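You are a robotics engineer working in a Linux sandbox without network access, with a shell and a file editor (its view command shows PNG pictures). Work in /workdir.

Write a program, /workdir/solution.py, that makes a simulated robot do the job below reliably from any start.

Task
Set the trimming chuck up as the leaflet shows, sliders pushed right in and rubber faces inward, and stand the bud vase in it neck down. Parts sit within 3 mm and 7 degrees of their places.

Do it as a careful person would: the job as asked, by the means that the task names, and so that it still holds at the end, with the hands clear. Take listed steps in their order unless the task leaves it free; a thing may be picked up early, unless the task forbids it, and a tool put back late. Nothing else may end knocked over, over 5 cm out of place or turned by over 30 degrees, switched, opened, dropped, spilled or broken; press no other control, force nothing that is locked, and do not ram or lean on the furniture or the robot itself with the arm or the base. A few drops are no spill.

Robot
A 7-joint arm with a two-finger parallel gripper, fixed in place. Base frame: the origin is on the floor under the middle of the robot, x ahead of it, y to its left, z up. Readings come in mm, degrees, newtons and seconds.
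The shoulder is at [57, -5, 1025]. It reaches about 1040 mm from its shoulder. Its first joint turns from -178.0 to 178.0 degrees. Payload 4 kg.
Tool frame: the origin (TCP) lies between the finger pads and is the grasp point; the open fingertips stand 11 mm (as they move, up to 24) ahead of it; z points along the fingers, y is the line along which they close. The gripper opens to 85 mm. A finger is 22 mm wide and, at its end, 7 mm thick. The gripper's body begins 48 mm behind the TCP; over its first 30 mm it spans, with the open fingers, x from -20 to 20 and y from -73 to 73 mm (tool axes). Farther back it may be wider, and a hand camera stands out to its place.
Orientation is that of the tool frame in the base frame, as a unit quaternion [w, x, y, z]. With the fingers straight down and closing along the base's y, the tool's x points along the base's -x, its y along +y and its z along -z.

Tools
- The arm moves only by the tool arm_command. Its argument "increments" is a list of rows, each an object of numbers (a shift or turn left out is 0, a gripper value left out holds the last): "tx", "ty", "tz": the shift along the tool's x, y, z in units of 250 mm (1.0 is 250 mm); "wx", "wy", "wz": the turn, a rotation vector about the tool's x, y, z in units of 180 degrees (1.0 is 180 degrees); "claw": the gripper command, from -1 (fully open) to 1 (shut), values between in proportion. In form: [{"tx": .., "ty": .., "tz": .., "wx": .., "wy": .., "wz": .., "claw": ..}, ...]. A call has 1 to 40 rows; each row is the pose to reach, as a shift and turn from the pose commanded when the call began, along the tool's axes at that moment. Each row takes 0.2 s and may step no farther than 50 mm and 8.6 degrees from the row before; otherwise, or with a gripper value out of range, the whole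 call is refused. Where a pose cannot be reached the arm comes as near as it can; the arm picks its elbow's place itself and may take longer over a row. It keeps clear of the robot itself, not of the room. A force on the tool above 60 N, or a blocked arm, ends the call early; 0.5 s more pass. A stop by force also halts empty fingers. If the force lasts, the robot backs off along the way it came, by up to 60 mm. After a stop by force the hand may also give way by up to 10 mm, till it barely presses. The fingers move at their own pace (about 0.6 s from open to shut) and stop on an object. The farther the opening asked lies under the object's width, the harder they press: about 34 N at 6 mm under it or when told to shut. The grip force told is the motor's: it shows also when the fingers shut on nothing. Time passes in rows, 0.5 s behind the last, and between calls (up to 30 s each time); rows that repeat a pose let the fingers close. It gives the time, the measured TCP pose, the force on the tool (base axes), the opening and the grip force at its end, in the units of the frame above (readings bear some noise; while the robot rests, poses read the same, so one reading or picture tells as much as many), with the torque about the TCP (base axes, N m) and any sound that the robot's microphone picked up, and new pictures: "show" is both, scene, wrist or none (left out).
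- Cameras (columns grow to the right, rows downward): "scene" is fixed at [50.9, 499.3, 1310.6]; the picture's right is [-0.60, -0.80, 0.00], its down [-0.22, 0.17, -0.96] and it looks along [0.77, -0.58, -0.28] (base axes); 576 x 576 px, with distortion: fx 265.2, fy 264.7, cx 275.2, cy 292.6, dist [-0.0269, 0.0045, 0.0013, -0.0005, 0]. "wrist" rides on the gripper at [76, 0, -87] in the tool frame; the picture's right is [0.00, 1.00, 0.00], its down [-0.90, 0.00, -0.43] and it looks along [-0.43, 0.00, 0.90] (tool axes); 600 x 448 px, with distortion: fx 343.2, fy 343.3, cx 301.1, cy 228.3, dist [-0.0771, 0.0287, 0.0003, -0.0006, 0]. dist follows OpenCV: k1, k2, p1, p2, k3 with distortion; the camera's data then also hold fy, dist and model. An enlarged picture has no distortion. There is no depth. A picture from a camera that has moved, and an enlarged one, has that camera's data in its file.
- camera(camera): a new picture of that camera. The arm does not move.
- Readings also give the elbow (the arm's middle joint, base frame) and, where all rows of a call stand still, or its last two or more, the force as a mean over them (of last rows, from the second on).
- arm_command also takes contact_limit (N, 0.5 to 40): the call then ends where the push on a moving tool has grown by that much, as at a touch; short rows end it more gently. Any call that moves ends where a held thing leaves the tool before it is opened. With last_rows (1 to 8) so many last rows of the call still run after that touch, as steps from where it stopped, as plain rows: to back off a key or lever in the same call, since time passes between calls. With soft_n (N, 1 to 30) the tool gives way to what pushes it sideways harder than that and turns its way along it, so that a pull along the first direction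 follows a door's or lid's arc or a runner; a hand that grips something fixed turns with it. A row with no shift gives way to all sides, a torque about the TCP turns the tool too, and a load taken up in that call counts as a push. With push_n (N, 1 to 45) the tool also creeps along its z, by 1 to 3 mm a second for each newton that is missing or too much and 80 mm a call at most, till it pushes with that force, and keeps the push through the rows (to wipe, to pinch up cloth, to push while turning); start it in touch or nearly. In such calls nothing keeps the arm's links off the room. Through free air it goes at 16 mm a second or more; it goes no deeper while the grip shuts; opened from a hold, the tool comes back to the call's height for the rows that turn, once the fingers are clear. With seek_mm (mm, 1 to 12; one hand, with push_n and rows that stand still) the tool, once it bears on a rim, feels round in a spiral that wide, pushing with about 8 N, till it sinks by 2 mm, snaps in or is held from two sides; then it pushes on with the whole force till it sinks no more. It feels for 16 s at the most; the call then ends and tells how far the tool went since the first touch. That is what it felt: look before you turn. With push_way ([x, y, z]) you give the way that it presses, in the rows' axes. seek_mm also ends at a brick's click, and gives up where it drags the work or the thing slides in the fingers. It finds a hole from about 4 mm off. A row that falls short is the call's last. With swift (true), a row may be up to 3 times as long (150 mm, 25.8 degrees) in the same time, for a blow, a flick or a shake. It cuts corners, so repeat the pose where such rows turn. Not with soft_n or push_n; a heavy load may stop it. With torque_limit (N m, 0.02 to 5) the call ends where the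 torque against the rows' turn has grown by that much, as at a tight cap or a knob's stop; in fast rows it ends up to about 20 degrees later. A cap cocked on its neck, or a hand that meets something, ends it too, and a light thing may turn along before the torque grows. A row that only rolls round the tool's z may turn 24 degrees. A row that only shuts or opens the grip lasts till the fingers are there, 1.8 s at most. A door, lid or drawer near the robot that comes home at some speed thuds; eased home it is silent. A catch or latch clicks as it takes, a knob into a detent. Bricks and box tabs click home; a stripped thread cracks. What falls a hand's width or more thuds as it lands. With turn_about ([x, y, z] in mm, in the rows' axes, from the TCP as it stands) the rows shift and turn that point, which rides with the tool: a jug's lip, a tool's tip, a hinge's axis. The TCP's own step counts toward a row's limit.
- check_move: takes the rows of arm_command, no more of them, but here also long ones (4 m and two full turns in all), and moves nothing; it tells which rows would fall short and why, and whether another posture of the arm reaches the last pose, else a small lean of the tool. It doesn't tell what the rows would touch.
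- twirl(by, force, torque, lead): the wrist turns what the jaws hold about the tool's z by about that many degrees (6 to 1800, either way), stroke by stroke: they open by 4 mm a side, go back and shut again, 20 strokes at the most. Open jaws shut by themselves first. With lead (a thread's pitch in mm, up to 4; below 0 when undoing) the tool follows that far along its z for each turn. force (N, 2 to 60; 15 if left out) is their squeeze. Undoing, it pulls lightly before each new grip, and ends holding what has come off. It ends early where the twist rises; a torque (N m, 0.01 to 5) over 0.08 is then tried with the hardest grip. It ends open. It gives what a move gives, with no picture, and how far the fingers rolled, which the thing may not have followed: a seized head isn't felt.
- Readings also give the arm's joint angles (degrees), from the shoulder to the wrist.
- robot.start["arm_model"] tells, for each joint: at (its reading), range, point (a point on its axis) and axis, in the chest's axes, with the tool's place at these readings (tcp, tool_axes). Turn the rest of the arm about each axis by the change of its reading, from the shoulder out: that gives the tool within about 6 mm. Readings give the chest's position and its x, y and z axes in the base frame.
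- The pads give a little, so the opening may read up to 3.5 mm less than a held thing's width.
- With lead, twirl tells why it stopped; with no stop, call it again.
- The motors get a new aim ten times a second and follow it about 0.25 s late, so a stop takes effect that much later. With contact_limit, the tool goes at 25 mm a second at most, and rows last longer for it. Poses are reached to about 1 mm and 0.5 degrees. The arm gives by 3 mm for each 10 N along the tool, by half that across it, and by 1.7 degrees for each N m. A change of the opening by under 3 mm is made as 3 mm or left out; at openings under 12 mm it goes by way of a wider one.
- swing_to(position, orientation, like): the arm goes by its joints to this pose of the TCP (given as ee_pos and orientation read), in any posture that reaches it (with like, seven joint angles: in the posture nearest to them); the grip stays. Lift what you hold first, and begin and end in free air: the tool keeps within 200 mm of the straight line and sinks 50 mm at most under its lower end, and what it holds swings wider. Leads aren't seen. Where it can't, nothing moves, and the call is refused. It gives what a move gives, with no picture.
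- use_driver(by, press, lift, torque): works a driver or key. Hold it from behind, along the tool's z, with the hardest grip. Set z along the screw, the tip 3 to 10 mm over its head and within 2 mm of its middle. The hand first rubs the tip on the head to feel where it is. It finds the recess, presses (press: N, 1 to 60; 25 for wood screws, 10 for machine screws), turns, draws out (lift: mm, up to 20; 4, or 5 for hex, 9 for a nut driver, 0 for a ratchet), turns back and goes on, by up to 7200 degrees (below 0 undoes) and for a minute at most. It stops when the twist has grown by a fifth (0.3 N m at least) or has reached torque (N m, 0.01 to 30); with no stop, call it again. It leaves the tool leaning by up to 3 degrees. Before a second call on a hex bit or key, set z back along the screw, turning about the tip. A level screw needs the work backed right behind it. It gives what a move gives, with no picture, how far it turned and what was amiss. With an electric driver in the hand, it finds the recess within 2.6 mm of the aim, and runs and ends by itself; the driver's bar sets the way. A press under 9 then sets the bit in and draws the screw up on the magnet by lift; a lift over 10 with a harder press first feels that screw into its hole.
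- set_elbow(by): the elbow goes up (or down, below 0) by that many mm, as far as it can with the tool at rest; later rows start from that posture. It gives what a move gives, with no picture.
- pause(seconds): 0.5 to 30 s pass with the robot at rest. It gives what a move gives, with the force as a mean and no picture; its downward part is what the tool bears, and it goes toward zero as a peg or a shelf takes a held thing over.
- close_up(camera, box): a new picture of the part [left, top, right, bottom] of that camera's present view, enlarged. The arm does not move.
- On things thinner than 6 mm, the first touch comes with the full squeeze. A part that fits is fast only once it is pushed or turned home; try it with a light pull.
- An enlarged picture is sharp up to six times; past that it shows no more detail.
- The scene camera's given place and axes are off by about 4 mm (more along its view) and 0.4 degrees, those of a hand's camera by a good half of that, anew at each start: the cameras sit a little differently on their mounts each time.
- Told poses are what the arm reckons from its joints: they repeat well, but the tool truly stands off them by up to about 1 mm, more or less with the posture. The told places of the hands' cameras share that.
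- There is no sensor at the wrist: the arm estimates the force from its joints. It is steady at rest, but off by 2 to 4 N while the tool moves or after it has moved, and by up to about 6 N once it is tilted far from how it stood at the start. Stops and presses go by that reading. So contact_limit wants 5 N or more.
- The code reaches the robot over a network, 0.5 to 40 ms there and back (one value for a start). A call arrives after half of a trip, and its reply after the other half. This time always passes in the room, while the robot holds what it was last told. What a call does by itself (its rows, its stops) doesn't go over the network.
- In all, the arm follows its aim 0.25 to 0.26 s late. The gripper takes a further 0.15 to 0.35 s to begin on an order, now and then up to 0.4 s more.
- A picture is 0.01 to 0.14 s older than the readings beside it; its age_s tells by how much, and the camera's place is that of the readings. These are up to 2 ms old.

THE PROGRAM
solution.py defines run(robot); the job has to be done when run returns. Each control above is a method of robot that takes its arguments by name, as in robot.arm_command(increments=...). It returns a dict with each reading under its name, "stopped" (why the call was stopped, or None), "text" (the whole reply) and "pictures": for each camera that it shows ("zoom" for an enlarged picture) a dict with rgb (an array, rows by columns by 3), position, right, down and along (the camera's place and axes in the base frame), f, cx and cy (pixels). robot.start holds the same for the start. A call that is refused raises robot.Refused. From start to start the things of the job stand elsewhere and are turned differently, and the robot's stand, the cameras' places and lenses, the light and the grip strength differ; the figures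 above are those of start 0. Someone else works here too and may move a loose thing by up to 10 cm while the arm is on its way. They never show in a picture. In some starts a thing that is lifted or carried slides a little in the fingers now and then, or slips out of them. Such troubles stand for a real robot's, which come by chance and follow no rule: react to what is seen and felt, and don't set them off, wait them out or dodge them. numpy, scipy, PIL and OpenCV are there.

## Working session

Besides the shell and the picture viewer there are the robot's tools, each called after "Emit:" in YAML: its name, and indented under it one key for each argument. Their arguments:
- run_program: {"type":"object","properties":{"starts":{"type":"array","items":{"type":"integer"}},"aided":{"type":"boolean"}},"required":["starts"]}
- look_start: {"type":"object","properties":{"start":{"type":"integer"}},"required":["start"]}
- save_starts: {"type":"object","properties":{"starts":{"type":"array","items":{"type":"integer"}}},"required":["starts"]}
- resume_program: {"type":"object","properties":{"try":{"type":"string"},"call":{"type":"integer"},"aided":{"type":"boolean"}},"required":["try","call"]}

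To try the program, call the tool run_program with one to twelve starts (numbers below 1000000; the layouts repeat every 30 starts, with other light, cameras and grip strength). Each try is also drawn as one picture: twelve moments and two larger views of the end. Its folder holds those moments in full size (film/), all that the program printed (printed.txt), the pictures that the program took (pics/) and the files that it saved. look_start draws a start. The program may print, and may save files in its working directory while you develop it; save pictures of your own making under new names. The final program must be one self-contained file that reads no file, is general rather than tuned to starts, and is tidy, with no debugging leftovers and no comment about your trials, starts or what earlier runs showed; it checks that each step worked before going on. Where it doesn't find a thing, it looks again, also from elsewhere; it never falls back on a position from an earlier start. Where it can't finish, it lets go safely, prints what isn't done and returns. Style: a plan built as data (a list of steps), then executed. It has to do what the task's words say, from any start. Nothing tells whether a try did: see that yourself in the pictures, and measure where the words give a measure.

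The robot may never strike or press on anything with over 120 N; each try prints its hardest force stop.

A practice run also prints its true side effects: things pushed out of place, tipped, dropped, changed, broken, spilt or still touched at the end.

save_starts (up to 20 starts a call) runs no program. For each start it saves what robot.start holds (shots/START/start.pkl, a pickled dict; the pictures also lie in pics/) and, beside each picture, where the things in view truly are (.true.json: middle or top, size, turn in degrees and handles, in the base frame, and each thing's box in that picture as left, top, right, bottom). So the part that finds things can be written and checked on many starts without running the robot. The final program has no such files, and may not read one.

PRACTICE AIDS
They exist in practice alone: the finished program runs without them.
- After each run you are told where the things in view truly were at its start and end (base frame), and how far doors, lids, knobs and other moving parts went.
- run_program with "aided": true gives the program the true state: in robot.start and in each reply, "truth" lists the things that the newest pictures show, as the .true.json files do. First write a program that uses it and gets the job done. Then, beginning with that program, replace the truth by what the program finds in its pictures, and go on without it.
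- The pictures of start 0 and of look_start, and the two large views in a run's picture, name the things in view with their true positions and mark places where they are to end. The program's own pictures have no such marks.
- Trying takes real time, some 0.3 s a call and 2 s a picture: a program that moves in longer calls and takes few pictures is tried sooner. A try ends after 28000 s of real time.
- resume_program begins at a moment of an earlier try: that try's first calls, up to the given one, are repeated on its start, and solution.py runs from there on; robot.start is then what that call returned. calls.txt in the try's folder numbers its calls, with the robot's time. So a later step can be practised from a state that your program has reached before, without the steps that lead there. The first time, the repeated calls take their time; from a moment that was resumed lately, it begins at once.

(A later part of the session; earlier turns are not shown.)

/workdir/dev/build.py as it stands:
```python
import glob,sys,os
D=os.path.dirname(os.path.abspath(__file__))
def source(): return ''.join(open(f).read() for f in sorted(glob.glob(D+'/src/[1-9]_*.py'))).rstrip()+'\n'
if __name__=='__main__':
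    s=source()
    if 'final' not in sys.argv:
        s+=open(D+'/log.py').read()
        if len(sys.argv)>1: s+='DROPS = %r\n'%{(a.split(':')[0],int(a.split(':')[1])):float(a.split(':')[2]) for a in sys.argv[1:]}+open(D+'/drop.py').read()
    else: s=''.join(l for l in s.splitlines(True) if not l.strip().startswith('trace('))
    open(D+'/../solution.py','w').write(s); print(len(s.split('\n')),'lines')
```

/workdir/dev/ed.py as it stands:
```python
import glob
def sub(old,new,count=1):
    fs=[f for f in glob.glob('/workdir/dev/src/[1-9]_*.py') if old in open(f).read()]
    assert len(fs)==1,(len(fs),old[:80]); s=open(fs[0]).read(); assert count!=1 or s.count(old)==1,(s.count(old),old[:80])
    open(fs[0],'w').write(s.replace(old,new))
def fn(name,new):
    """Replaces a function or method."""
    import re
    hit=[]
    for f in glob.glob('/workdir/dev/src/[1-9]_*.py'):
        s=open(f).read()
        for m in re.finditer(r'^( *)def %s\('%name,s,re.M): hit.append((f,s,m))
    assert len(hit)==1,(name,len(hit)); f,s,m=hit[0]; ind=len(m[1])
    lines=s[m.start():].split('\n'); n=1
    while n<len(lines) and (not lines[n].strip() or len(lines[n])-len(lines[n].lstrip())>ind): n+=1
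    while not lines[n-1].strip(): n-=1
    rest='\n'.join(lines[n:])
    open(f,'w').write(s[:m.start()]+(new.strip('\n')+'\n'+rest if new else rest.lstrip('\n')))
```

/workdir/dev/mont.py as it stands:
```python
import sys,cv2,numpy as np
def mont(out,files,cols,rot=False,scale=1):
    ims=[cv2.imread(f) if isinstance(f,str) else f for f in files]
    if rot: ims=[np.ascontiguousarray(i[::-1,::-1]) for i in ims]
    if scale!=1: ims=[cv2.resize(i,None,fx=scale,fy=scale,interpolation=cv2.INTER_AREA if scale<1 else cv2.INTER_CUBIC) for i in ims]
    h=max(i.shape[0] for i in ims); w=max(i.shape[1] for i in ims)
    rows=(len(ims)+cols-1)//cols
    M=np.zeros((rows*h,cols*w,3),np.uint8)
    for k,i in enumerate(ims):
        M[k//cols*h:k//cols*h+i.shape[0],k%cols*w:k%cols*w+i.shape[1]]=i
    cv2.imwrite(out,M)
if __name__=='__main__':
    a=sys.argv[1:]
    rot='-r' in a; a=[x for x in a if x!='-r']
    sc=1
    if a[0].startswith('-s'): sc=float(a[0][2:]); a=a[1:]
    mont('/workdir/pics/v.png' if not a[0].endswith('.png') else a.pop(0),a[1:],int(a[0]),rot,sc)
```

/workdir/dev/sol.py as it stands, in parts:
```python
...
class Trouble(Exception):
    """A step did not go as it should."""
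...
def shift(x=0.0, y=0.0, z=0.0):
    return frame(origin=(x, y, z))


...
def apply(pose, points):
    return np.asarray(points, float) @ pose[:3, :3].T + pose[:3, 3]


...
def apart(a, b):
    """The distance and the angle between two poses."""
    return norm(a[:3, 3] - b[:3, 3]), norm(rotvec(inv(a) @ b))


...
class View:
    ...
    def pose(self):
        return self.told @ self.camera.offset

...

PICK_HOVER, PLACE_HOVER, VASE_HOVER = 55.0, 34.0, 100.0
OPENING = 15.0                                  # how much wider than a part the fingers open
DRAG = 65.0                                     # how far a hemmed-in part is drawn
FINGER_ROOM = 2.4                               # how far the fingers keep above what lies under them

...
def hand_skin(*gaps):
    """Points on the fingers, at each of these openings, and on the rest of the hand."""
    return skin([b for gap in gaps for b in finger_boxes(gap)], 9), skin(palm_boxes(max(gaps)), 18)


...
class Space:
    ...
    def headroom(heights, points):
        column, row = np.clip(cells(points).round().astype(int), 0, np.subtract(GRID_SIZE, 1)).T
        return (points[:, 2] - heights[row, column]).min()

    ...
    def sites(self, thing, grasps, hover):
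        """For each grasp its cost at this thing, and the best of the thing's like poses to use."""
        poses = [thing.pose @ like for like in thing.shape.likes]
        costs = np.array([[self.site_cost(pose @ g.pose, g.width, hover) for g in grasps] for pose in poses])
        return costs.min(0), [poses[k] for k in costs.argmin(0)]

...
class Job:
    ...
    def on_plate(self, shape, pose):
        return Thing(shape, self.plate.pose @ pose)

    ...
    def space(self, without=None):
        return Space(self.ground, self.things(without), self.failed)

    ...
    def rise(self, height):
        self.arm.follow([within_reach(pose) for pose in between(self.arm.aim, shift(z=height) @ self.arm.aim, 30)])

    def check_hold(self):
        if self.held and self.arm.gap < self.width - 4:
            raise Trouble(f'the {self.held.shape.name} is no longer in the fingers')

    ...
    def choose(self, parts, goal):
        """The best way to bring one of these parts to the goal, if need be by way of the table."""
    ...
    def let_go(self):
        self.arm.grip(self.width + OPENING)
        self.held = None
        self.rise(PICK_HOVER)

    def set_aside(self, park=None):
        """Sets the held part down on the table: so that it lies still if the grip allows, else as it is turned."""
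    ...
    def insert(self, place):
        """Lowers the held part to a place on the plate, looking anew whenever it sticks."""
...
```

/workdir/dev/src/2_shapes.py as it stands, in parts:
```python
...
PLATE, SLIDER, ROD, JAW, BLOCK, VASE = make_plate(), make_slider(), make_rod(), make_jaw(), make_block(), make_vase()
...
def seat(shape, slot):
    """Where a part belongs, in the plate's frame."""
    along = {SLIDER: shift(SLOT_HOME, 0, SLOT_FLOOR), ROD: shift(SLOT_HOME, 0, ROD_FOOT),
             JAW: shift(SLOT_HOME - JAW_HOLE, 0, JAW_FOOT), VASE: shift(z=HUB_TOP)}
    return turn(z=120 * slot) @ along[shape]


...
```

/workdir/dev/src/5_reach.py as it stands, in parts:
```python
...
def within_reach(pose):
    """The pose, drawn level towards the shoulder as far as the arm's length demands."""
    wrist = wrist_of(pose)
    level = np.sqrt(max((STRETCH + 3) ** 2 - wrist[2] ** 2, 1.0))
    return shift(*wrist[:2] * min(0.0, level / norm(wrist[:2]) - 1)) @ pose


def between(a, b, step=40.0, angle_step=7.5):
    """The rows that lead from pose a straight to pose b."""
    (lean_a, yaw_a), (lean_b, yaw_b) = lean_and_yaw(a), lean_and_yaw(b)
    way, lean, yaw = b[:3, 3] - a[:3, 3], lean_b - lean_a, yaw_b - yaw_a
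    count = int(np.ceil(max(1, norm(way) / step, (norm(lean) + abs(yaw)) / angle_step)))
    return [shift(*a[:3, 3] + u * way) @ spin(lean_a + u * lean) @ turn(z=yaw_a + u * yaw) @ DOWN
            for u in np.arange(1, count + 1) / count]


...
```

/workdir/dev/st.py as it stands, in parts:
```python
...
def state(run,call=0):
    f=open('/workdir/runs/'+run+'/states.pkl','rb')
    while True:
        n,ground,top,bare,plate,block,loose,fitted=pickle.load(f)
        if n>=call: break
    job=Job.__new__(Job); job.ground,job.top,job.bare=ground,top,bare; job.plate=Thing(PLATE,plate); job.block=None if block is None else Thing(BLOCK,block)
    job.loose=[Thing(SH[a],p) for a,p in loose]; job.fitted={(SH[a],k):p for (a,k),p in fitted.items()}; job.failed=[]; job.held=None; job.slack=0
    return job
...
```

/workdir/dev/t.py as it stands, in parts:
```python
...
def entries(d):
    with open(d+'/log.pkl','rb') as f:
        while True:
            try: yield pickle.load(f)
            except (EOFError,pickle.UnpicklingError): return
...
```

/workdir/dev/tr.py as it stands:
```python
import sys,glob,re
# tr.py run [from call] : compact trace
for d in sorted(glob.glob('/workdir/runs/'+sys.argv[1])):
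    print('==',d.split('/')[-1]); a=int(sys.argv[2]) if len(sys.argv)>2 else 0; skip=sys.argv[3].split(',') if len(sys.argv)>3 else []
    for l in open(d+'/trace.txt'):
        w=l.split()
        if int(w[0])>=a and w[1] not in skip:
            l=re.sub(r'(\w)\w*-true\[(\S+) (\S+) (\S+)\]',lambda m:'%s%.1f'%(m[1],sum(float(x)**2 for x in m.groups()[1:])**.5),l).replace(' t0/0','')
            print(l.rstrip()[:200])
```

Emit:
run_program:
  starts: [132,133,134,135,136,137,138,139,140,141,142,143]
  aided: true

```text
start 132: the program ran to its end; ended at 290 s after 226 calls; force stops 0; side effects: none; picture: runs/035_start132/film.png
truly, at the start (base frame, mm): chuck plate middle [638.0, 55.0, 753.0], turned -93.0 degrees; chuck slider middle [586.0, 222.0, 758.0], turned -73.0 degrees; square rod middle [619.0, -136.0, 781.0], turned -95.0 degrees; chuck jaw middle [533.0, 315.0, 754.0], turned 142.0 degrees; chuck slider middle [660.0, 262.0, 758.0], turned 30.0 degrees; square rod middle [616.0, -172.0, 781.0], turned -95.0 degrees; chuck jaw middle [762.0, 285.0, 754.0], turned -41.0 degrees; chuck slider middle [728.0, 227.0, 758.0], turned 45.0 degrees; square rod middle [613.0, -208.0, 781.0], turned -95.0 degrees; chuck jaw middle [475.0, 192.0, 754.0], turned 127.0 degrees; upturned bud vase middle [760.0, -199.0, 793.0], turned 48.0 degrees; rod block middle [616.0, -172.0, 752.0], turned -95.0 degrees; bisque collar middle [695.0, -140.0, 755.0], turned -90.0 degrees
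truly, at the end (base frame, mm): chuck plate middle [637.0, 55.0, 753.0], turned -93.0 degrees; chuck slider middle [668.0, 102.0, 770.0], turned -123.0 degrees; square rod middle [663.0, 5.0, 803.0], turned -63.0 degrees; chuck jaw middle [590.0, 57.0, 836.0], turned 177.0 degrees; chuck slider middle [581.0, 58.0, 770.0], turned -3.0 degrees; chuck jaw middle [660.0, 13.0, 836.0], turned -63.0 degrees; chuck slider middle [663.0, 5.0, 770.0], turned -63.0 degrees; square rod middle [582.0, 58.0, 803.0], turned -93.0 degrees; chuck jaw middle [663.0, 94.0, 836.0], turned 57.0 degrees; upturned bud vase middle [638.0, 55.0, 820.0], turned 46.0 degrees; bisque collar middle [695.0, -140.0, 755.0], turned -90.0 degrees; leaflet middle [924.0, 5.0, 873.0], turned -86.0 degrees; rod block middle [615.0, -172.0, 752.0], turned -95.0 degrees
Done: the chuck is set up and the vase stands in it.

start 133: the program ran to its end; ended at 308 s after 238 calls; force stops 0; side effects: none; picture: runs/035_start133/film.png
truly, at the start (base frame, mm): chuck plate middle [637.0, 162.0, 753.0], turned -88.0 degrees; chuck slider middle [550.0, 340.0, 758.0], turned 43.0 degrees; square rod middle [493.0, -44.0, 781.0], turned -122.0 degrees; chuck jaw middle [434.0, 396.0, 754.0], turned 91.0 degrees; chuck slider middle [578.0, 406.0, 758.0], turned -47.0 degrees; square rod middle [474.0, -75.0, 781.0], turned -122.0 degrees; chuck jaw middle [487.0, 348.0, 754.0], turned -109.0 degrees; chuck slider middle [678.0, 415.0, 758.0], turned -160.0 degrees; square rod middle [455.0, -105.0, 781.0], turned -122.0 degrees; chuck jaw middle [692.0, 355.0, 754.0], turned 2.0 degrees; upturned bud vase middle [728.0, -46.0, 793.0], turned -119.0 degrees
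truly, at the end (base frame, mm): chuck plate middle [637.0, 162.0, 753.0], turned -88.0 degrees; chuck slider middle [664.0, 212.0, 770.0], turned 62.0 degrees; square rod middle [668.0, 115.0, 803.0], turned -148.0 degrees; chuck jaw middle [659.0, 203.0, 836.0], turned 62.0 degrees; chuck slider middle [581.0, 160.0, 770.0], turned 2.0 degrees; square rod middle [582.0, 160.0, 803.0], turned -88.0 degrees; chuck jaw middle [591.0, 161.0, 836.0], turned -178.0 degrees; chuck slider middle [668.0, 115.0, 770.0], turned 122.0 degrees; chuck jaw middle [664.0, 123.0, 836.0], turned -58.0 degrees; upturned bud vase middle [638.0, 162.0, 820.0], turned -78.0 degrees; leaflet middle [875.0, 155.0, 873.0], turned -90.0 degrees; bisque collar middle [645.0, -40.0, 755.0], turned -90.0 degrees; rod block middle [474.0, -75.0, 752.0], turned -122.0 degrees
Done: the chuck is set up and the vase stands in it.

start 134: the program ran to its end; ended at 307 s after 227 calls; force stops 0; side effects: none; picture: runs/035_start134/film.png
truly, at the start (base frame, mm): chuck plate middle [598.0, 101.0, 753.0], turned -91.0 degrees; chuck slider middle [480.0, 263.0, 758.0], turned -26.0 degrees; square rod middle [485.0, -68.0, 781.0], turned -97.0 degrees; chuck jaw middle [568.0, 355.0, 754.0], turned 118.0 degrees; chuck slider middle [618.0, 263.0, 758.0], turned -153.0 degrees; square rod middle [481.0, -104.0, 781.0], turned -97.0 degrees; chuck jaw middle [442.0, 122.0, 754.0], turned -111.0 degrees; chuck slider middle [714.0, 286.0, 758.0], turned 99.0 degrees; square rod middle [476.0, -140.0, 781.0], turned -97.0 degrees; chuck jaw middle [659.0, 361.0, 754.0], turned 52.0 degrees; upturned bud vase middle [726.0, -123.0, 793.0], turned 9.0 degrees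; rod block middle [481.0, -104.0, 752.0], turned -97.0 degrees
truly, at the end (base frame, mm): chuck plate middle [598.0, 101.0, 753.0], turned -91.0 degrees; chuck slider middle [542.0, 100.0, 770.0], turned -1.0 degrees; square rod middle [625.0, 53.0, 803.0], turned -61.0 degrees; chuck jaw middle [621.0, 141.0, 836.0], turned 59.0 degrees; chuck slider middle [626.0, 149.0, 770.0], turned -121.0 degrees; square rod middle [542.0, 100.0, 803.0], turned -91.0 degrees; chuck jaw middle [551.0, 100.0, 836.0], turned 179.0 degrees; chuck slider middle [626.0, 52.0, 770.0], turned -61.0 degrees; chuck jaw middle [621.0, 61.0, 835.0], turned -61.0 degrees; upturned bud vase middle [597.0, 101.0, 820.0], turned 14.0 degrees; bisque collar middle [645.0, -90.0, 755.0], turned -90.0 degrees; leaflet middle [875.0, 105.0, 873.0], turned -90.0 degrees; rod block middle [479.0, -104.0, 752.0], turned -97.0 degrees
Done: the chuck is set up and the vase stands in it.

start 135: the program ran to its end; ended at 311 s after 227 calls; force stops 0; side effects: none; picture: runs/035_start135/film.png
truly, at the start (base frame, mm): chuck plate middle [665.0, 157.0, 753.0], turned -4.0 degrees; chuck slider middle [606.0, 415.0, 758.0], turned -163.0 degrees; square rod middle [488.0, -19.0, 781.0], turned -78.0 degrees; chuck jaw middle [461.0, 193.0, 754.0], turned 160.0 degrees; chuck slider middle [593.0, 344.0, 758.0], turned -10.0 degrees; square rod middle [496.0, -54.0, 781.0], turned -78.0 degrees; chuck jaw middle [765.0, 317.0, 754.0], turned 92.0 degrees; chuck slider middle [711.0, 406.0, 758.0], turned 25.0 degrees; square rod middle [503.0, -90.0, 781.0], turned -78.0 degrees; chuck jaw middle [537.0, 368.0, 754.0], turned 168.0 degrees; upturned bud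 vase middle [660.0, -44.0, 799.0], turned -93.0 degrees; red thumb nut middle [610.0, -315.0, 876.0], turned -90.0 degrees; brush bridge middle [610.0, -400.0, 853.0], turned -90.0 degrees; new screen middle [610.0, -400.0, 827.0], turned -90.0 degrees; red thumb nut middle [610.0, -485.0, 876.0], turned -90.0 degrees; strainer stand middle [610.0, -400.0, 811.0], turned -90.0 degrees
truly, at the end (base frame, mm): chuck plate middle [665.0, 156.0, 753.0], turned -4.0 degrees; chuck slider middle [619.0, 188.0, 770.0], turned 146.0 degrees; chuck jaw middle [626.0, 184.0, 836.0], turned 146.0 degrees; chuck slider middle [716.0, 181.0, 770.0], turned -154.0 degrees; square rod middle [619.0, 188.0, 803.0], turned -34.0 degrees; chuck jaw middle [661.0, 109.0, 836.0], turned -94.0 degrees; chuck slider middle [660.0, 100.0, 770.0], turned -94.0 degrees; square rod middle [715.0, 181.0, 803.0], turned -64.0 degrees; chuck jaw middle [707.0, 177.0, 836.0], turned 26.0 degrees; upturned bud vase middle [664.0, 157.0, 820.0], turned -98.0 degrees; leaflet middle [925.0, 155.0, 873.0], turned -90.0 degrees; bisque collar middle [660.0, -44.0, 755.0], turned -93.0 degrees; rod block middle [495.0, -54.0, 752.0], turned -79.0 degrees
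Done: the chuck is set up and the vase stands in it.

start 136: the program ran to its end; ended at 304 s after 229 calls; force stops 0; side effects: none; picture: runs/035_start136/film.png
truly, at the start (base frame, mm): chuck plate middle [720.0, 205.0, 753.0], turned -90.0 degrees; chuck slider middle [532.0, 299.0, 758.0], turned -63.0 degrees; square rod middle [550.0, 101.0, 781.0], turned -80.0 degrees; chuck jaw middle [557.0, 227.0, 754.0], turned 148.0 degrees; chuck slider middle [598.0, 394.0, 758.0], turned 13.0 degrees; square rod middle [556.0, 66.0, 781.0], turned -80.0 degrees; chuck jaw middle [548.0, 171.0, 754.0], turned -140.0 degrees; chuck slider middle [819.0, 363.0, 758.0], turned -21.0 degrees; square rod middle [563.0, 30.0, 781.0], turned -80.0 degrees; chuck jaw middle [799.0, 424.0, 754.0], turned -82.0 degrees; upturned bud vase middle [779.0, -52.0, 793.0], turned -142.0 degrees; red thumb nut middle [660.0, -265.0, 876.0], turned -90.0 degrees; brush bridge middle [660.0, -350.0, 853.0], turned -90.0 degrees; red thumb nut middle [660.0, -435.0, 876.0], turned -90.0 degrees; new screen middle [660.0, -350.0, 827.0], turned -90.0 degrees; strainer stand middle [660.0, -350.0, 811.0], turned -90.0 degrees
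truly, at the end (base frame, mm): chuck plate middle [720.0, 205.0, 753.0], turned -90.0 degrees; chuck slider middle [664.0, 205.0, 770.0], turned 180.0 degrees; chuck jaw middle [673.0, 205.0, 836.0], turned 180.0 degrees; chuck slider middle [749.0, 254.0, 770.0], turned 60.0 degrees; square rod middle [664.0, 205.0, 803.0], turned 0.0 degrees; chuck jaw middle [744.0, 246.0, 836.0], turned 60.0 degrees; chuck slider middle [748.0, 157.0, 770.0], turned -60.0 degrees; square rod middle [749.0, 253.0, 803.0], turned -30.0 degrees; chuck jaw middle [743.0, 165.0, 836.0], turned -60.0 degrees; upturned bud vase middle [720.0, 205.0, 820.0], turned -143.0 degrees; leaflet middle [966.0, 213.0, 873.0], turned -91.0 degrees; bisque collar middle [745.0, 10.0, 755.0], turned -90.0 degrees; rod block middle [555.0, 65.0, 752.0], turned -80.0 degrees
Done: the chuck is set up and the vase stands in it.

start 137: the program ran to its end; ended at 310 s after 235 calls; force stops 0; side effects: none; picture: runs/035_start137/film.png
truly, at the start (base frame, mm): chuck plate middle [586.0, 103.0, 753.0], turned -90.0 degrees; chuck slider middle [521.0, 353.0, 758.0], turned 22.0 degrees; square rod middle [439.0, -110.0, 781.0], turned -65.0 degrees; chuck jaw middle [520.0, 265.0, 754.0], turned 90.0 degrees; chuck slider middle [605.0, 328.0, 758.0], turned 4.0 degrees; square rod middle [454.0, -143.0, 781.0], turned -65.0 degrees; chuck jaw middle [461.0, 275.0, 754.0], turned -74.0 degrees; chuck slider middle [594.0, 263.0, 758.0], turned 28.0 degrees; square rod middle [469.0, -175.0, 781.0], turned -65.0 degrees; chuck jaw middle [375.0, 137.0, 754.0], turned -61.0 degrees; upturned bud vase middle [697.0, -135.0, 793.0], turned -62.0 degrees
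truly, at the end (base frame, mm): chuck plate middle [585.0, 102.0, 753.0], turned -90.0 degrees; chuck slider middle [529.0, 103.0, 770.0], turned 0.0 degrees; square rod middle [614.0, 54.0, 803.0], turned -60.0 degrees; chuck jaw middle [610.0, 142.0, 836.0], turned 60.0 degrees; chuck slider middle [614.0, 53.0, 770.0], turned -60.0 degrees; chuck jaw middle [537.0, 103.0, 836.0], turned 180.0 degrees; chuck slider middle [614.0, 151.0, 770.0], turned 60.0 degrees; square rod middle [529.0, 103.0, 803.0], turned -90.0 degrees; chuck jaw middle [609.0, 62.0, 836.0], turned -60.0 degrees; upturned bud vase middle [585.0, 102.0, 820.0], turned -59.0 degrees; leaflet middle [818.0, 153.0, 873.0], turned -90.0 degrees; bisque collar middle [595.0, -90.0, 755.0], turned -90.0 degrees; rod block middle [454.0, -143.0, 752.0], turned -65.0 degrees
Done: the chuck is set up and the vase stands in it.

start 138: the program ran to its end; ended at 298 s after 227 calls; force stops 0; side effects: none; picture: runs/035_start138/film.png
truly, at the start (base frame, mm): chuck plate middle [623.0, 161.0, 753.0], turned -85.0 degrees; chuck slider middle [477.0, 345.0, 758.0], turned -169.0 degrees; square rod middle [434.0, 93.0, 781.0], turned -83.0 degrees; chuck jaw middle [431.0, 407.0, 754.0], turned 31.0 degrees; chuck slider middle [567.0, 333.0, 758.0], turned 1.0 degrees; square rod middle [438.0, 57.0, 781.0], turned -83.0 degrees; chuck jaw middle [581.0, 398.0, 754.0], turned 89.0 degrees; chuck slider middle [697.0, 320.0, 758.0], turned -10.0 degrees; square rod middle [443.0, 22.0, 781.0], turned -83.0 degrees; chuck jaw middle [653.0, 402.0, 754.0], turned 55.0 degrees; upturned bud vase middle [725.0, -65.0, 793.0], turned 136.0 degrees
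truly, at the end (base frame, mm): chuck plate middle [623.0, 161.0, 753.0], turned -85.0 degrees; chuck slider middle [648.0, 211.0, 770.0], turned -115.0 degrees; square rod middle [655.0, 115.0, 803.0], turned -145.0 degrees; chuck jaw middle [644.0, 202.0, 836.0], turned 65.0 degrees; chuck slider middle [567.0, 157.0, 770.0], turned 5.0 degrees; square rod middle [568.0, 157.0, 803.0], turned -85.0 degrees; chuck jaw middle [577.0, 158.0, 836.0], turned -175.0 degrees; chuck slider middle [656.0, 115.0, 770.0], turned -55.0 degrees; chuck jaw middle [650.0, 123.0, 836.0], turned -55.0 degrees; upturned bud vase middle [623.0, 161.0, 820.0], turned 110.0 degrees; leaflet middle [879.0, 151.0, 873.0], turned -90.0 degrees; bisque collar middle [645.0, -40.0, 755.0], turned -90.0 degrees; rod block middle [438.0, 57.0, 752.0], turned -83.0 degrees
Done: the chuck is set up and the vase stands in it.

start 139: the program ran to its end; ended at 735 s after 444 calls; force stops 0; side effects: none; picture: runs/035_start139/film.png
truly, at the start (base frame, mm): chuck plate middle [558.0, 3.0, 753.0], turned -88.0 degrees; chuck slider middle [394.0, 55.0, 758.0], turned -162.0 degrees; square rod middle [440.0, -172.0, 781.0], turned -112.0 degrees; chuck jaw middle [386.0, 233.0, 754.0], turned 150.0 degrees; chuck slider middle [634.0, 185.0, 758.0], turned -90.0 degrees; square rod middle [426.0, -206.0, 781.0], turned -112.0 degrees; chuck jaw middle [460.0, 237.0, 754.0], turned 99.0 degrees; chuck slider middle [535.0, 177.0, 758.0], turned 16.0 degrees; square rod middle [412.0, -239.0, 781.0], turned -112.0 degrees; chuck jaw middle [629.0, 251.0, 754.0], turned -112.0 degrees; upturned bud vase middle [565.0, -212.0, 793.0], turned -118.0 degrees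; red thumb nut middle [510.0, -465.0, 876.0], turned -90.0 degrees; brush bridge middle [510.0, -550.0, 853.0], turned -90.0 degrees; rod block middle [426.0, -206.0, 752.0], turned -112.0 degrees; new screen middle [510.0, -550.0, 827.0], turned -90.0 degrees; red thumb nut middle [510.0, -635.0, 876.0], turned -90.0 degrees
truly, at the end (base frame, mm): chuck plate middle [558.0, 3.0, 753.0], turned -88.0 degrees; chuck slider middle [502.0, 2.0, 770.0], turned -178.0 degrees; square rod middle [584.0, 54.0, 803.0], turned 62.0 degrees; chuck jaw middle [580.0, 45.0, 836.0], turned 62.0 degrees; chuck slider middle [584.0, 54.0, 770.0], turned -118.0 degrees; square rod middle [502.0, 2.0, 803.0], turned -87.0 degrees; chuck jaw middle [584.0, -37.0, 836.0], turned -58.0 degrees; chuck slider middle [588.0, -45.0, 770.0], turned 122.0 degrees; chuck jaw middle [511.0, 2.0, 836.0], turned -177.0 degrees; upturned bud vase middle [558.0, 3.0, 820.0], turned -120.0 degrees; bisque collar middle [528.0, -171.0, 755.0], turned -90.0 degrees; leaflet middle [827.0, 32.0, 873.0], turned -92.0 degrees; rod block middle [425.0, -206.0, 752.0], turned -112.0 degrees
Trouble: stopped in row 7: the held thing left the tool; the commanded pose is now the measured one.
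Trouble: stopped in row 14: the held thing left the tool; the commanded pose is now the measured one.
Trouble: no loose rod is in sight.
Done: the chuck is set up and the vase stands in it.

start 140: the program ran to its end; ended at 309 s after 232 calls; force stops 0; side effects: none; picture: runs/035_start140/film.png
truly, at the start (base frame, mm): chuck plate middle [502.0, 103.0, 753.0], turned 92.0 degrees; chuck slider middle [456.0, 293.0, 758.0], turned -3.0 degrees; square rod middle [443.0, -83.0, 781.0], turned -55.0 degrees; chuck jaw middle [441.0, 345.0, 754.0], turned -19.0 degrees; chuck slider middle [528.0, 281.0, 758.0], turned -9.0 degrees; square rod middle [464.0, -113.0, 781.0], turned -55.0 degrees; chuck jaw middle [544.0, 354.0, 754.0], turned -105.0 degrees; chuck slider middle [658.0, 237.0, 758.0], turned -78.0 degrees; square rod middle [484.0, -142.0, 781.0], turned -55.0 degrees; chuck jaw middle [377.0, 289.0, 754.0], turned 50.0 degrees; upturned bud vase middle [653.0, -159.0, 793.0], turned 105.0 degrees; rod block middle [464.0, -113.0, 752.0], turned -55.0 degrees; bisque collar middle [637.0, -106.0, 755.0], turned -79.0 degrees; leaflet middle [828.0, 105.0, 873.0], turned -90.0 degrees; red thumb nut middle [510.0, -365.0, 876.0], turned -90.0 degrees; torn screen middle [600.0, -270.0, 760.0], turned -90.0 degrees
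truly, at the end (base frame, mm): chuck plate middle [502.0, 103.0, 753.0], turned 92.0 degrees; chuck slider middle [477.0, 53.0, 770.0], turned 62.0 degrees; square rod middle [559.0, 106.0, 803.0], turned 2.0 degrees; chuck jaw middle [549.0, 106.0, 836.0], turned 2.0 degrees; chuck slider middle [472.0, 151.0, 770.0], turned -58.0 degrees; square rod middle [473.0, 150.0, 803.0], turned -58.0 degrees; chuck jaw middle [478.0, 143.0, 836.0], turned 122.0 degrees; chuck slider middle [560.0, 106.0, 770.0], turned -178.0 degrees; square rod middle [477.0, 54.0, 803.0], turned -28.0 degrees; chuck jaw middle [481.0, 61.0, 836.0], turned -118.0 degrees; upturned bud vase middle [503.0, 103.0, 820.0], turned 46.0 degrees; rod block middle [463.0, -113.0, 752.0], turned -55.0 degrees; bisque collar middle [637.0, -106.0, 755.0], turned -79.0 degrees; leaflet middle [828.0, 105.0, 873.0], turned -90.0 degrees
Done: the chuck is set up and the vase stands in it.

start 141: the program ran to its end; ended at 325 s after 238 calls; force stops 0; side effects: none; picture: runs/035_start141/film.png
truly, at the start (base frame, mm): chuck plate middle [638.0, 192.0, 753.0], turned -88.0 degrees; chuck slider middle [427.0, 355.0, 758.0], turned -113.0 degrees; square rod middle [429.0, 29.0, 781.0], turned -85.0 degrees; chuck jaw middle [764.0, 402.0, 754.0], turned 86.0 degrees; chuck slider middle [463.0, 250.0, 758.0], turned 68.0 degrees; square rod middle [432.0, -7.0, 781.0], turned -85.0 degrees; chuck jaw middle [632.0, 408.0, 754.0], turned -166.0 degrees; chuck slider middle [696.0, 405.0, 758.0], turned -156.0 degrees; square rod middle [435.0, -42.0, 781.0], turned -85.0 degrees; chuck jaw middle [584.0, 44.0, 754.0], turned -4.0 degrees; upturned bud vase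 middle [732.0, -65.0, 793.0], turned -166.0 degrees
truly, at the end (base frame, mm): chuck plate middle [638.0, 192.0, 753.0], turned -88.0 degrees; chuck slider middle [665.0, 241.0, 770.0], turned -118.0 degrees; chuck jaw middle [663.0, 152.0, 836.0], turned -58.0 degrees; chuck slider middle [582.0, 190.0, 770.0], turned 2.0 degrees; square rod middle [582.0, 190.0, 803.0], turned 2.0 degrees; chuck jaw middle [661.0, 232.0, 836.0], turned 62.0 degrees; chuck slider middle [667.0, 144.0, 770.0], turned 122.0 degrees; chuck jaw middle [591.0, 190.0, 836.0], turned -178.0 degrees; upturned bud vase middle [638.0, 191.0, 820.0], turned -167.0 degrees; leaflet middle [875.0, 155.0, 873.0], turned -90.0 degrees; bisque collar middle [645.0, -40.0, 755.0], turned -90.0 degrees; rod block middle [431.0, -7.0, 752.0], turned -86.0 degrees
Done: the chuck is set up and the vase stands in it.

start 142: the program ran to its end; ended at 456 s after 309 calls; force stops 0; side effects: mend torn was pushed out of place; picture: runs/035_start142/film.png
truly, at the start (base frame, mm): chuck plate middle [596.0, 154.0, 753.0], turned -87.0 degrees; chuck slider middle [444.0, 337.0, 758.0], turned -19.0 degrees; square rod middle [452.0, -24.0, 781.0], turned -79.0 degrees; chuck jaw middle [674.0, 401.0, 754.0], turned 11.0 degrees; chuck slider middle [538.0, 322.0, 758.0], turned -17.0 degrees; square rod middle [459.0, -59.0, 781.0], turned -79.0 degrees; chuck jaw middle [550.0, 415.0, 754.0], turned -72.0 degrees; chuck slider middle [685.0, 310.0, 758.0], turned -21.0 degrees; square rod middle [466.0, -94.0, 781.0], turned -79.0 degrees; chuck jaw middle [729.0, 375.0, 754.0], turned -67.0 degrees; upturned bud vase middle [559.0, -96.0, 793.0], turned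 115.0 degrees
truly, at the end (base frame, mm): chuck plate middle [596.0, 154.0, 753.0], turned -87.0 degrees; chuck slider middle [540.0, 152.0, 770.0], turned 3.0 degrees; chuck jaw middle [549.0, 152.0, 836.0], turned -177.0 degrees; chuck slider middle [622.0, 204.0, 770.0], turned 63.0 degrees; square rod middle [540.0, 151.0, 803.0], turned 3.0 degrees; chuck jaw middle [618.0, 196.0, 836.0], turned 63.0 degrees; chuck slider middle [626.0, 106.0, 770.0], turned -58.0 degrees; chuck jaw middle [622.0, 114.0, 836.0], turned -58.0 degrees; upturned bud vase middle [597.0, 154.0, 820.0], turned -148.0 degrees; bisque collar middle [645.0, -40.0, 755.0], turned -90.0 degrees; leaflet middle [880.0, 139.0, 873.0], turned -90.0 degrees; rod block middle [458.0, -59.0, 752.0], turned -79.0 degrees
Trouble: stopped in row 4: the held thing left the tool; the commanded pose is now the measured one.
Trouble: stopped in row 2: the held thing left the tool; the commanded pose is now the measured one.
Done: the chuck is set up and the vase stands in it.

start 143: the program ran to its end; ended at 332 s after 237 calls; force stops 0; side effects: none; picture: runs/035_start143/film.png
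truly, at the start (base frame, mm): chuck plate middle [670.0, 5.0, 753.0], turned -90.0 degrees; chuck slider middle [503.0, 27.0, 758.0], turned 53.0 degrees; square rod middle [521.0, -178.0, 781.0], turned -86.0 degrees; chuck jaw middle [507.0, 253.0, 754.0], turned -38.0 degrees; chuck slider middle [488.0, 96.0, 758.0], turned 95.0 degrees; square rod middle [524.0, -214.0, 781.0], turned -86.0 degrees; chuck jaw middle [602.0, 187.0, 754.0], turned -118.0 degrees; chuck slider middle [698.0, 175.0, 758.0], turned -129.0 degrees; square rod middle [526.0, -250.0, 781.0], turned -86.0 degrees; chuck jaw middle [758.0, 169.0, 754.0], turned -78.0 degrees; upturned bud vase middle [767.0, -177.0, 793.0], turned -113.0 degrees
truly, at the end (base frame, mm): chuck plate middle [670.0, 5.0, 753.0], turned -90.0 degrees; chuck slider middle [614.0, 5.0, 770.0], turned 0.0 degrees; chuck jaw middle [694.0, 46.0, 836.0], turned 60.0 degrees; chuck slider middle [699.0, 54.0, 770.0], turned 60.0 degrees; square rod middle [614.0, 4.0, 803.0], turned -90.0 degrees; chuck jaw middle [623.0, 5.0, 836.0], turned -180.0 degrees; chuck slider middle [698.0, -44.0, 770.0], turned 120.0 degrees; chuck jaw middle [695.0, -36.0, 836.0], turned -60.0 degrees; upturned bud vase middle [671.0, 5.0, 820.0], turned -113.0 degrees; leaflet middle [925.0, 14.0, 873.0], turned -89.0 degrees; bisque collar middle [695.0, -190.0, 755.0], turned -90.0 degrees; rod block middle [523.0, -214.0, 752.0], turned -86.0 degrees
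Done: the chuck is set up and the vase stands in it.
```

```bash
cd /workdir; python3 dev/tr.py 035_start142 130 plate,inspect,rods,ref,hold,confirm,lowered | cut -c1-200 | tail -42; python3 - <<'EOF'
import sys; sys.path.insert(0,'dev')
from t import *
last={}
for i,(n,kw,r) in enumerate(entries('runs/035_start142')):
    for o in r.get('truth') or []:
        if o['name'] in ('torn screen','upturned bud vase'):
            k=(*o['centre'],o['yaw'],o['tilt'])
            if last.get(o['name'])!=k: print(i,o['name'],k); last[o['name']]=k
EOF
```

```text
140 look 0.98 r0.7
143 gripped 9.90 [-0.0 -0.4 0.1]
153 STEP put a jaw on rod 1, rubber face inward
153 choose [549.6 414.8 753.8] cost 0.30 1.10 width 22 lean 0.00 None
156 look 0.97 j0.8
159 gripped 22.10 [-0.3 -0.3 -0.6]
169 STEP put a jaw on rod 2, rubber face inward
169 choose [674.4 401.5 753.8] cost 1.30 1.48 width 22 lean 15.00 None
172 look 0.92 j0.6
175 gripped 22.10 [0.3 0.0 -0.4]
178 TROUBLE stopped in row 4: the held thing left the tool; the commanded pose is now the measured one
202 survey 739.76 p1.1 b0.7 j1.3 t6/6 r0.5 t1/3 r0.6 r0.7 s0.9 s1.2 s0.9 j1.2 j1.5 v0.8
202 STEP put a jaw on rod 2, rubber face inward
202 choose [689.5 402.1 753.8] cost 1.48 2.58 width 22 lean 15.00 None
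205 look 0.98 j0.9
208 gripped 22.10 [-0.6 -0.2 0.2]
218 STEP put a jaw on rod 3, rubber face inward
218 choose [730.0 375.6 753.8] cost 1.58 1.47 width 38 lean 15.00 None
222 look 0.98 j0.5
225 gripped 38.00 [-0.3 0.2 -0.3]
235 STEP stand the vase neck down between the jaws
235 choose [559.0 -96.8 793.0] cost 0.35 0.00 width 56 lean 0.00 None
238 look 0.94 v1.2
241 gripped 55.40 [0.4 -0.1 0.0]
243 TROUBLE stopped in row 2: the held thing left the tool; the commanded pose is now the measured one
267 fallen vase [632.5 -135.0 769.8] 0.50 v24.1 t0/90 0.88 v1.0 t90/90 0.59 v27.7 t0/90 0.82 v2.1 t83/90
267 fallen vase [667.5 -255.0 785.8] 0.58 v131.5 t0/90 0.56 v136.5 t90/90 0.58 v146.6 t0/90 0.61 v132.9 t29/90
267 fallen vase [787.5 242.5 777.8] 0.55 v427.2 t0/90 0.65 v409.2 t90/90 0.57 v416.8 t0/90 0.65 v439.4 t33/90
267 fallen vase [652.5 72.5 745.8] 0.16 v204.5 t90/90 0.17 v219.3 t0/90 0.31 v211.4 t17/90
267 fallen vase [630.0 -132.5 793.8] 0.53 v20.6 t0/90 0.88 v1.0 t90/90 0.59 v27.3 t0/90 0.65 v15.9 t45/90
267 fallen vase [665.0 -252.5 793.8] 0.59 v130.2 t0/90 0.53 v134.9 t90/90 0.58 v146.7 t0/90 0.66 v132.4 t31/90
267 fallen vase [780.0 82.5 793.8] 0.54 v266.4 t0/90 0.62 v274.5 t90/90 0.59 v274.3 t0/90 0.60 v260.3 t28/90
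267 fallen vase [777.5 242.5 793.8] 0.58 v433.2 t0/90 0.67 v410.8 t90/90 0.58 v432.0 t0/90 0.68 v408.4 t68/90
273 closer 3 0.90 v1.1 t90/90
273 survey 739.77 p1.0 b0.5 j1.4 t6/6 j1.1 t5/6 j1.4 t5/6 r0.2 t1/3 r0.4 t1/3 r0.9 t1/3 s0.8 s1.2 s0.7 v1.1 t90/90
273 STEP stand the vase neck down between the jaws
273 choose [625.7 -128.6 767.0] cost 1.16 5.32 width 56 lean 105.00 [487.5 352.5 767.8]
276 look 0.96 v1.1 t90/90
279 gripped 54.80 [0.0 0.6 0.7]
284 choose [487.5 352.5 767.8] cost 1.52 1.43 width 56 lean 45.00 None
287 look 0.90 v0.8 t90/90
290 gripped 56.10 [0.0 0.2 -0.9]
0 upturned bud vase (559.0, -96.0, 793.0, 115.0, 0)
6 torn screen (650.0, -220.0, 760.0, -90.0, 0)
241 upturned bud vase (559.0, -97.0, 793.0, 115.0, 0)
243 upturned bud vase (611.0, -149.0, 773.0, 38.0, 94)
243 torn screen (678.0, -261.0, 760.0, -92.0, 0)
244 upturned bud vase (626.0, -129.0, 768.0, 45.0, 90)
244 torn screen (685.0, -272.0, 760.0, -93.0, 0)
279 upturned bud vase (626.0, -129.0, 767.0, 45.0, 90)
280 upturned bud vase (625.0, -129.0, 822.0, 45.0, 90)
281 upturned bud vase (489.0, 353.0, 794.0, -88.0, 81)
282 upturned bud vase (489.0, 353.0, 766.0, -88.0, 81)
283 upturned bud vase (485.0, 353.0, 768.0, -90.0, 90)
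290 upturned bud vase (485.0, 353.0, 767.0, -90.0, 90)
292 upturned bud vase (485.0, 353.0, 822.0, -90.0, 90)
293 upturned bud vase (596.0, 154.0, 920.0, -148.0, 0)
296 upturned bud vase (596.0, 154.0, 915.0, -148.0, 0)
297 upturned bud vase (596.0, 155.0, 820.0, -148.0, 0)
298 upturned bud vase (597.0, 154.0, 820.0, -148.0, 0)
```

View /workdir/runs/035_start142/film.png

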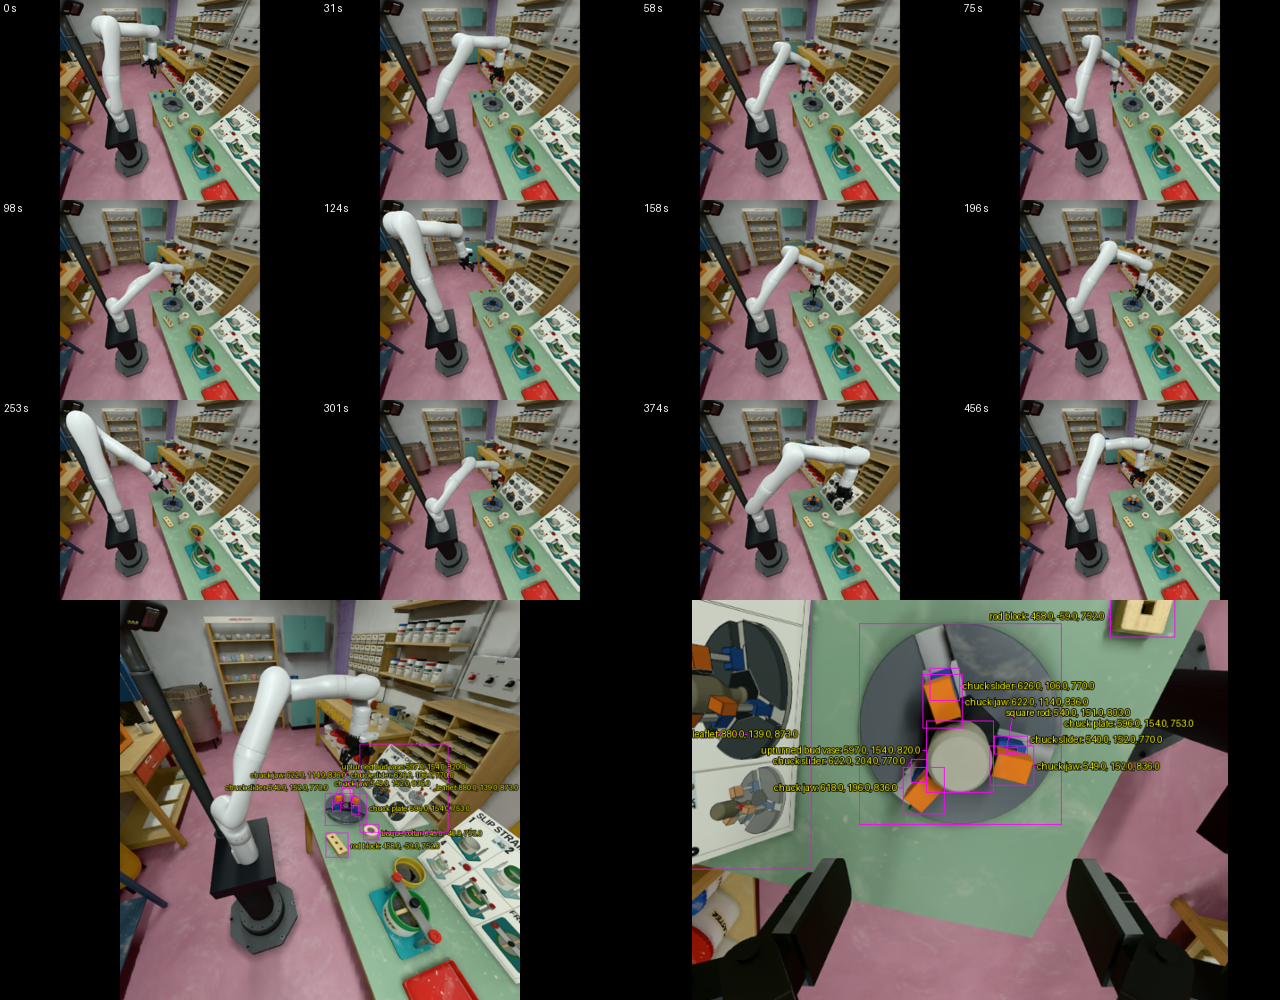

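```bash
cd /workdir; cp -r dev/src dev/src_bak_035; python3 - <<'EOF'
import sys; sys.path.insert(0,'dev')
from ed import *
fn('route','''
    def clear_height(self, poses, points, height):
        """The least height of the TCP, from this one up, at which points on the hand pass clear at all the poses."""
        while height < 1200:
            lack = WAY_ROOM - min(self.headroom(self.roomy, apply(within_reach(at_height(pose, height)), points)) for pose in poses)
            if lack <= 0:
                return height
            height += min(lack + 1, 25)
        raise Trouble('there is no clear way for the hand')

    def route(self, start, goal, gap, load):
        """Rows from start to goal that rise only where needed; load holds points of a carried part."""
        points, stations = np.vstack([*hand_skin(round(gap)), load]), [start] + between(start, goal, 36)
        needs = [self.clear_height([a] + between(a, b, 12, 3), points, min(start[2, 3], b[2, 3]))
                 for a, b in zip(stations, stations[1:])]
        heights = np.maximum([start[2, 3]] + needs, needs + [goal[2, 3]])
        heights = np.minimum(np.maximum.accumulate(heights), np.maximum.accumulate(heights[::-1])[::-1])
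        corners = [start, *map(at_height, stations, heights), goal]
        rows = [row for a, b in zip(corners, corners[1:]) if max(apart(a, b)) > 0.5 for row in between(a, b, 44, 7.9)]
        return [within_reach(row) for row in rows] or [goal]
''')
sub('''def between(a, b, step''','''def at_height(pose, height):
    return shift(z=height - pose[2, 3]) @ pose


def between(a, b, step''')
sub('''FINGER_ROOM = 2.4 ''','''WAY_ROOM = 14.0                                 # how far a travelling hand keeps above what lies under it
FINGER_ROOM = 2.4 ''')
sub('''PICK_HOVER, PLACE_HOVER, VASE_HOVER = 55.0, 34.0, 100.0
''','''PICK_HOVER, PLACE_HOVER, VASE_HOVER = 55.0, 34.0, 100.0
LIFT = 40.0                                     # how high a part is carried over the bare table
''')
sub('''        self.rise(PICK_HOVER)
        self.check_hold()
''','''        self.rise(LIFT)
        self.check_hold()
''')
EOF
grep -n "def between" -A9 dev/src/5_reach.py; cat > /tmp/q4.py <<'EOF'
import sys; sys.path.insert(0,'/workdir/dev')
from st import *
sol.VERB=False
job=state('035_start142',0)
for k in range(3):
    job.fitted[SLIDER,k]=seat(SLIDER,k); job.fitted[ROD,k]=seat(ROD,k)
job.loose=[t for t in job.loose if t.shape in (JAW,VASE)]
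for shape,slot in ((JAW,0),(JAW,1),(JAW,2),(VASE,0)):
    goal=job.on_plate(shape,seat(shape,slot)); m=job.choose([t for t in job.loose if t.shape is shape],goal)
    job.loose=[t for t in job.loose if norm(t.middle-m.thing.middle)>1]
    sp=job.space(); pose=sp.sites(goal,[m.grasp],34)[1][0]
    load=apply(inv(m.grasp.pose),shape.corners); a=shift(z=LIFT)@m.thing.pose@m.grasp.pose; b=shift(z=100 if shape is VASE else 34)@pose@m.grasp.pose
    t0=time.time(); rows=sp.route(a,b,m.grasp.width,load)
    print(shape.name,m.direct,'%.2fs'%(time.time()-t0),[(round(norm((r-b)[:2,3])),round(apply(r,load)[:,2].min()-740)) for r in rows])
    job.fitted[shape,slot]=seat(shape,slot)
    rows=sp.route(shift(z=21)@b,shift(z=15)@a,37,np.zeros((0,3))); print('   back',[(round(norm((r-b)[:2,3])),round(r[2,3]-740)) for r in rows])
EOF
python3 /tmp/q4.py
```

```text
50:def between(a, b, step=40.0, angle_step=7.5):
51-    """The rows that lead from pose a straight to pose b."""
52-    (lean_a, yaw_a), (lean_b, yaw_b) = lean_and_yaw(a), lean_and_yaw(b)
53-    way, lean, yaw = b[:3, 3] - a[:3, 3], lean_b - lean_a, yaw_b - yaw_a
54-    count = int(np.ceil(max(1, norm(way) / step, (norm(lean) + abs(yaw)) / angle_step)))
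55-    return [shift(*a[:3, 3] + u * way) @ spin(lean_a + u * lean) @ turn(z=yaw_a + u * yaw) @ DOWN
56-            for u in np.arange(1, count + 1) / count]
57-
58-
59-def looking_at(point, distance, yaw, lean):Traceback (most recent call last):
  File "/tmp/q4.py", line 9, in <module>
    goal=job.on_plate(shape,seat(shape,slot)); m=job.choose([t for t in job.loose if t.shape is shape],goal)
                                                 ~~~~~~~~~~^^^^^^^^^^^^^^^^^^^^^^^^^^^^^^^^^^^^^^^^^^^^^^^^^
  File "/workdir/dev/sol.py", line 1509, in choose
    for bearable, more in zip((6, 13, 20, 20), self.parks(space, shape, shape.rests)):
                          ~~~^^^^^^^^^^^^^^^^^^^^^^^^^^^^^^^^^^^^^^^^^^^^^^^^^^^^^^^^
  File "/workdir/dev/sol.py", line 1491, in parks
    for spot in space.parking(shape, self.bare, self.level, self.plate.middle):
                                                ^^^^^^^^^^
AttributeError: 'Job' object has no attribute 'level'
```

```bash
cd /workdir; sed -i 's/job.failed=\[\]; job.held=None/job.level=plate[2,3]; job.failed=[]; job.held=None/' dev/st.py; python3 /tmp/q4.py
```

```text
jaw True 0.02s [(212, 40), (199, 40), (187, 40), (174, 40), (162, 40), (150, 40), (137, 40), (125, 40), (112, 40), (100, 40), (87, 40), (75, 73), (62, 100), (50, 106), (37, 113), (25, 113), (12, 113), (0, 116)]
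   back [(12, 163), (25, 159), (37, 154), (50, 150), (62, 145), (75, 141), (87, 136), (100, 131), (112, 127), (125, 122), (137, 118), (150, 113), (162, 109), (174, 104), (187, 99), (199, 95), (212, 90), (224, 86)]
jaw True 0.03s [(269, 39), (260, 38), (251, 38), (241, 37), (232, 37), (223, 36), (214, 36), (204, 36), (195, 35), (186, 35), (176, 35), (167, 40), (158, 40), (149, 40), (139, 40), (130, 40), (121, 82), (111, 115), (102, 115), (93, 116), (84, 116), (74, 117), (65, 120), (56, 121), (46, 121), (37, 122), (28, 123), (19, 115), (9, 115), (0, 116)]
   back [(9, 165), (19, 162), (28, 159), (37, 156), (46, 154), (56, 152), (65, 152), (74, 152), (84, 151), (93, 151), (102, 150), (111, 150), (121, 132), (130, 129), (139, 126), (149, 124), (158, 121), (167, 118), (176, 115), (186, 113), (195, 110), (204, 107), (214, 104), (223, 102), (232, 99), (241, 96), (251, 93), (260, 91), (269, 88), (279, 85)]
jaw True 0.01s [(253, 40), (221, 40), (190, 40), (158, 54), (142, 90), (126, 125), (95, 125), (63, 125), (32, 125), (0, 119), (0, 116)]
   back [(32, 157), (63, 150), (95, 150), (126, 150), (158, 121), (190, 112), (221, 103), (253, 93), (284, 84)]
vase True 0.01s [(230, 40), (207, 40), (184, 40), (161, 40), (138, 40), (115, 40), (104, 59), (92, 78), (81, 101), (69, 125), (46, 125), (23, 125), (0, 127)]
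   back [(23, 246), (46, 238), (69, 230), (92, 221), (115, 213), (138, 204), (161, 196), (184, 187), (207, 179), (230, 171), (253, 162)]
```

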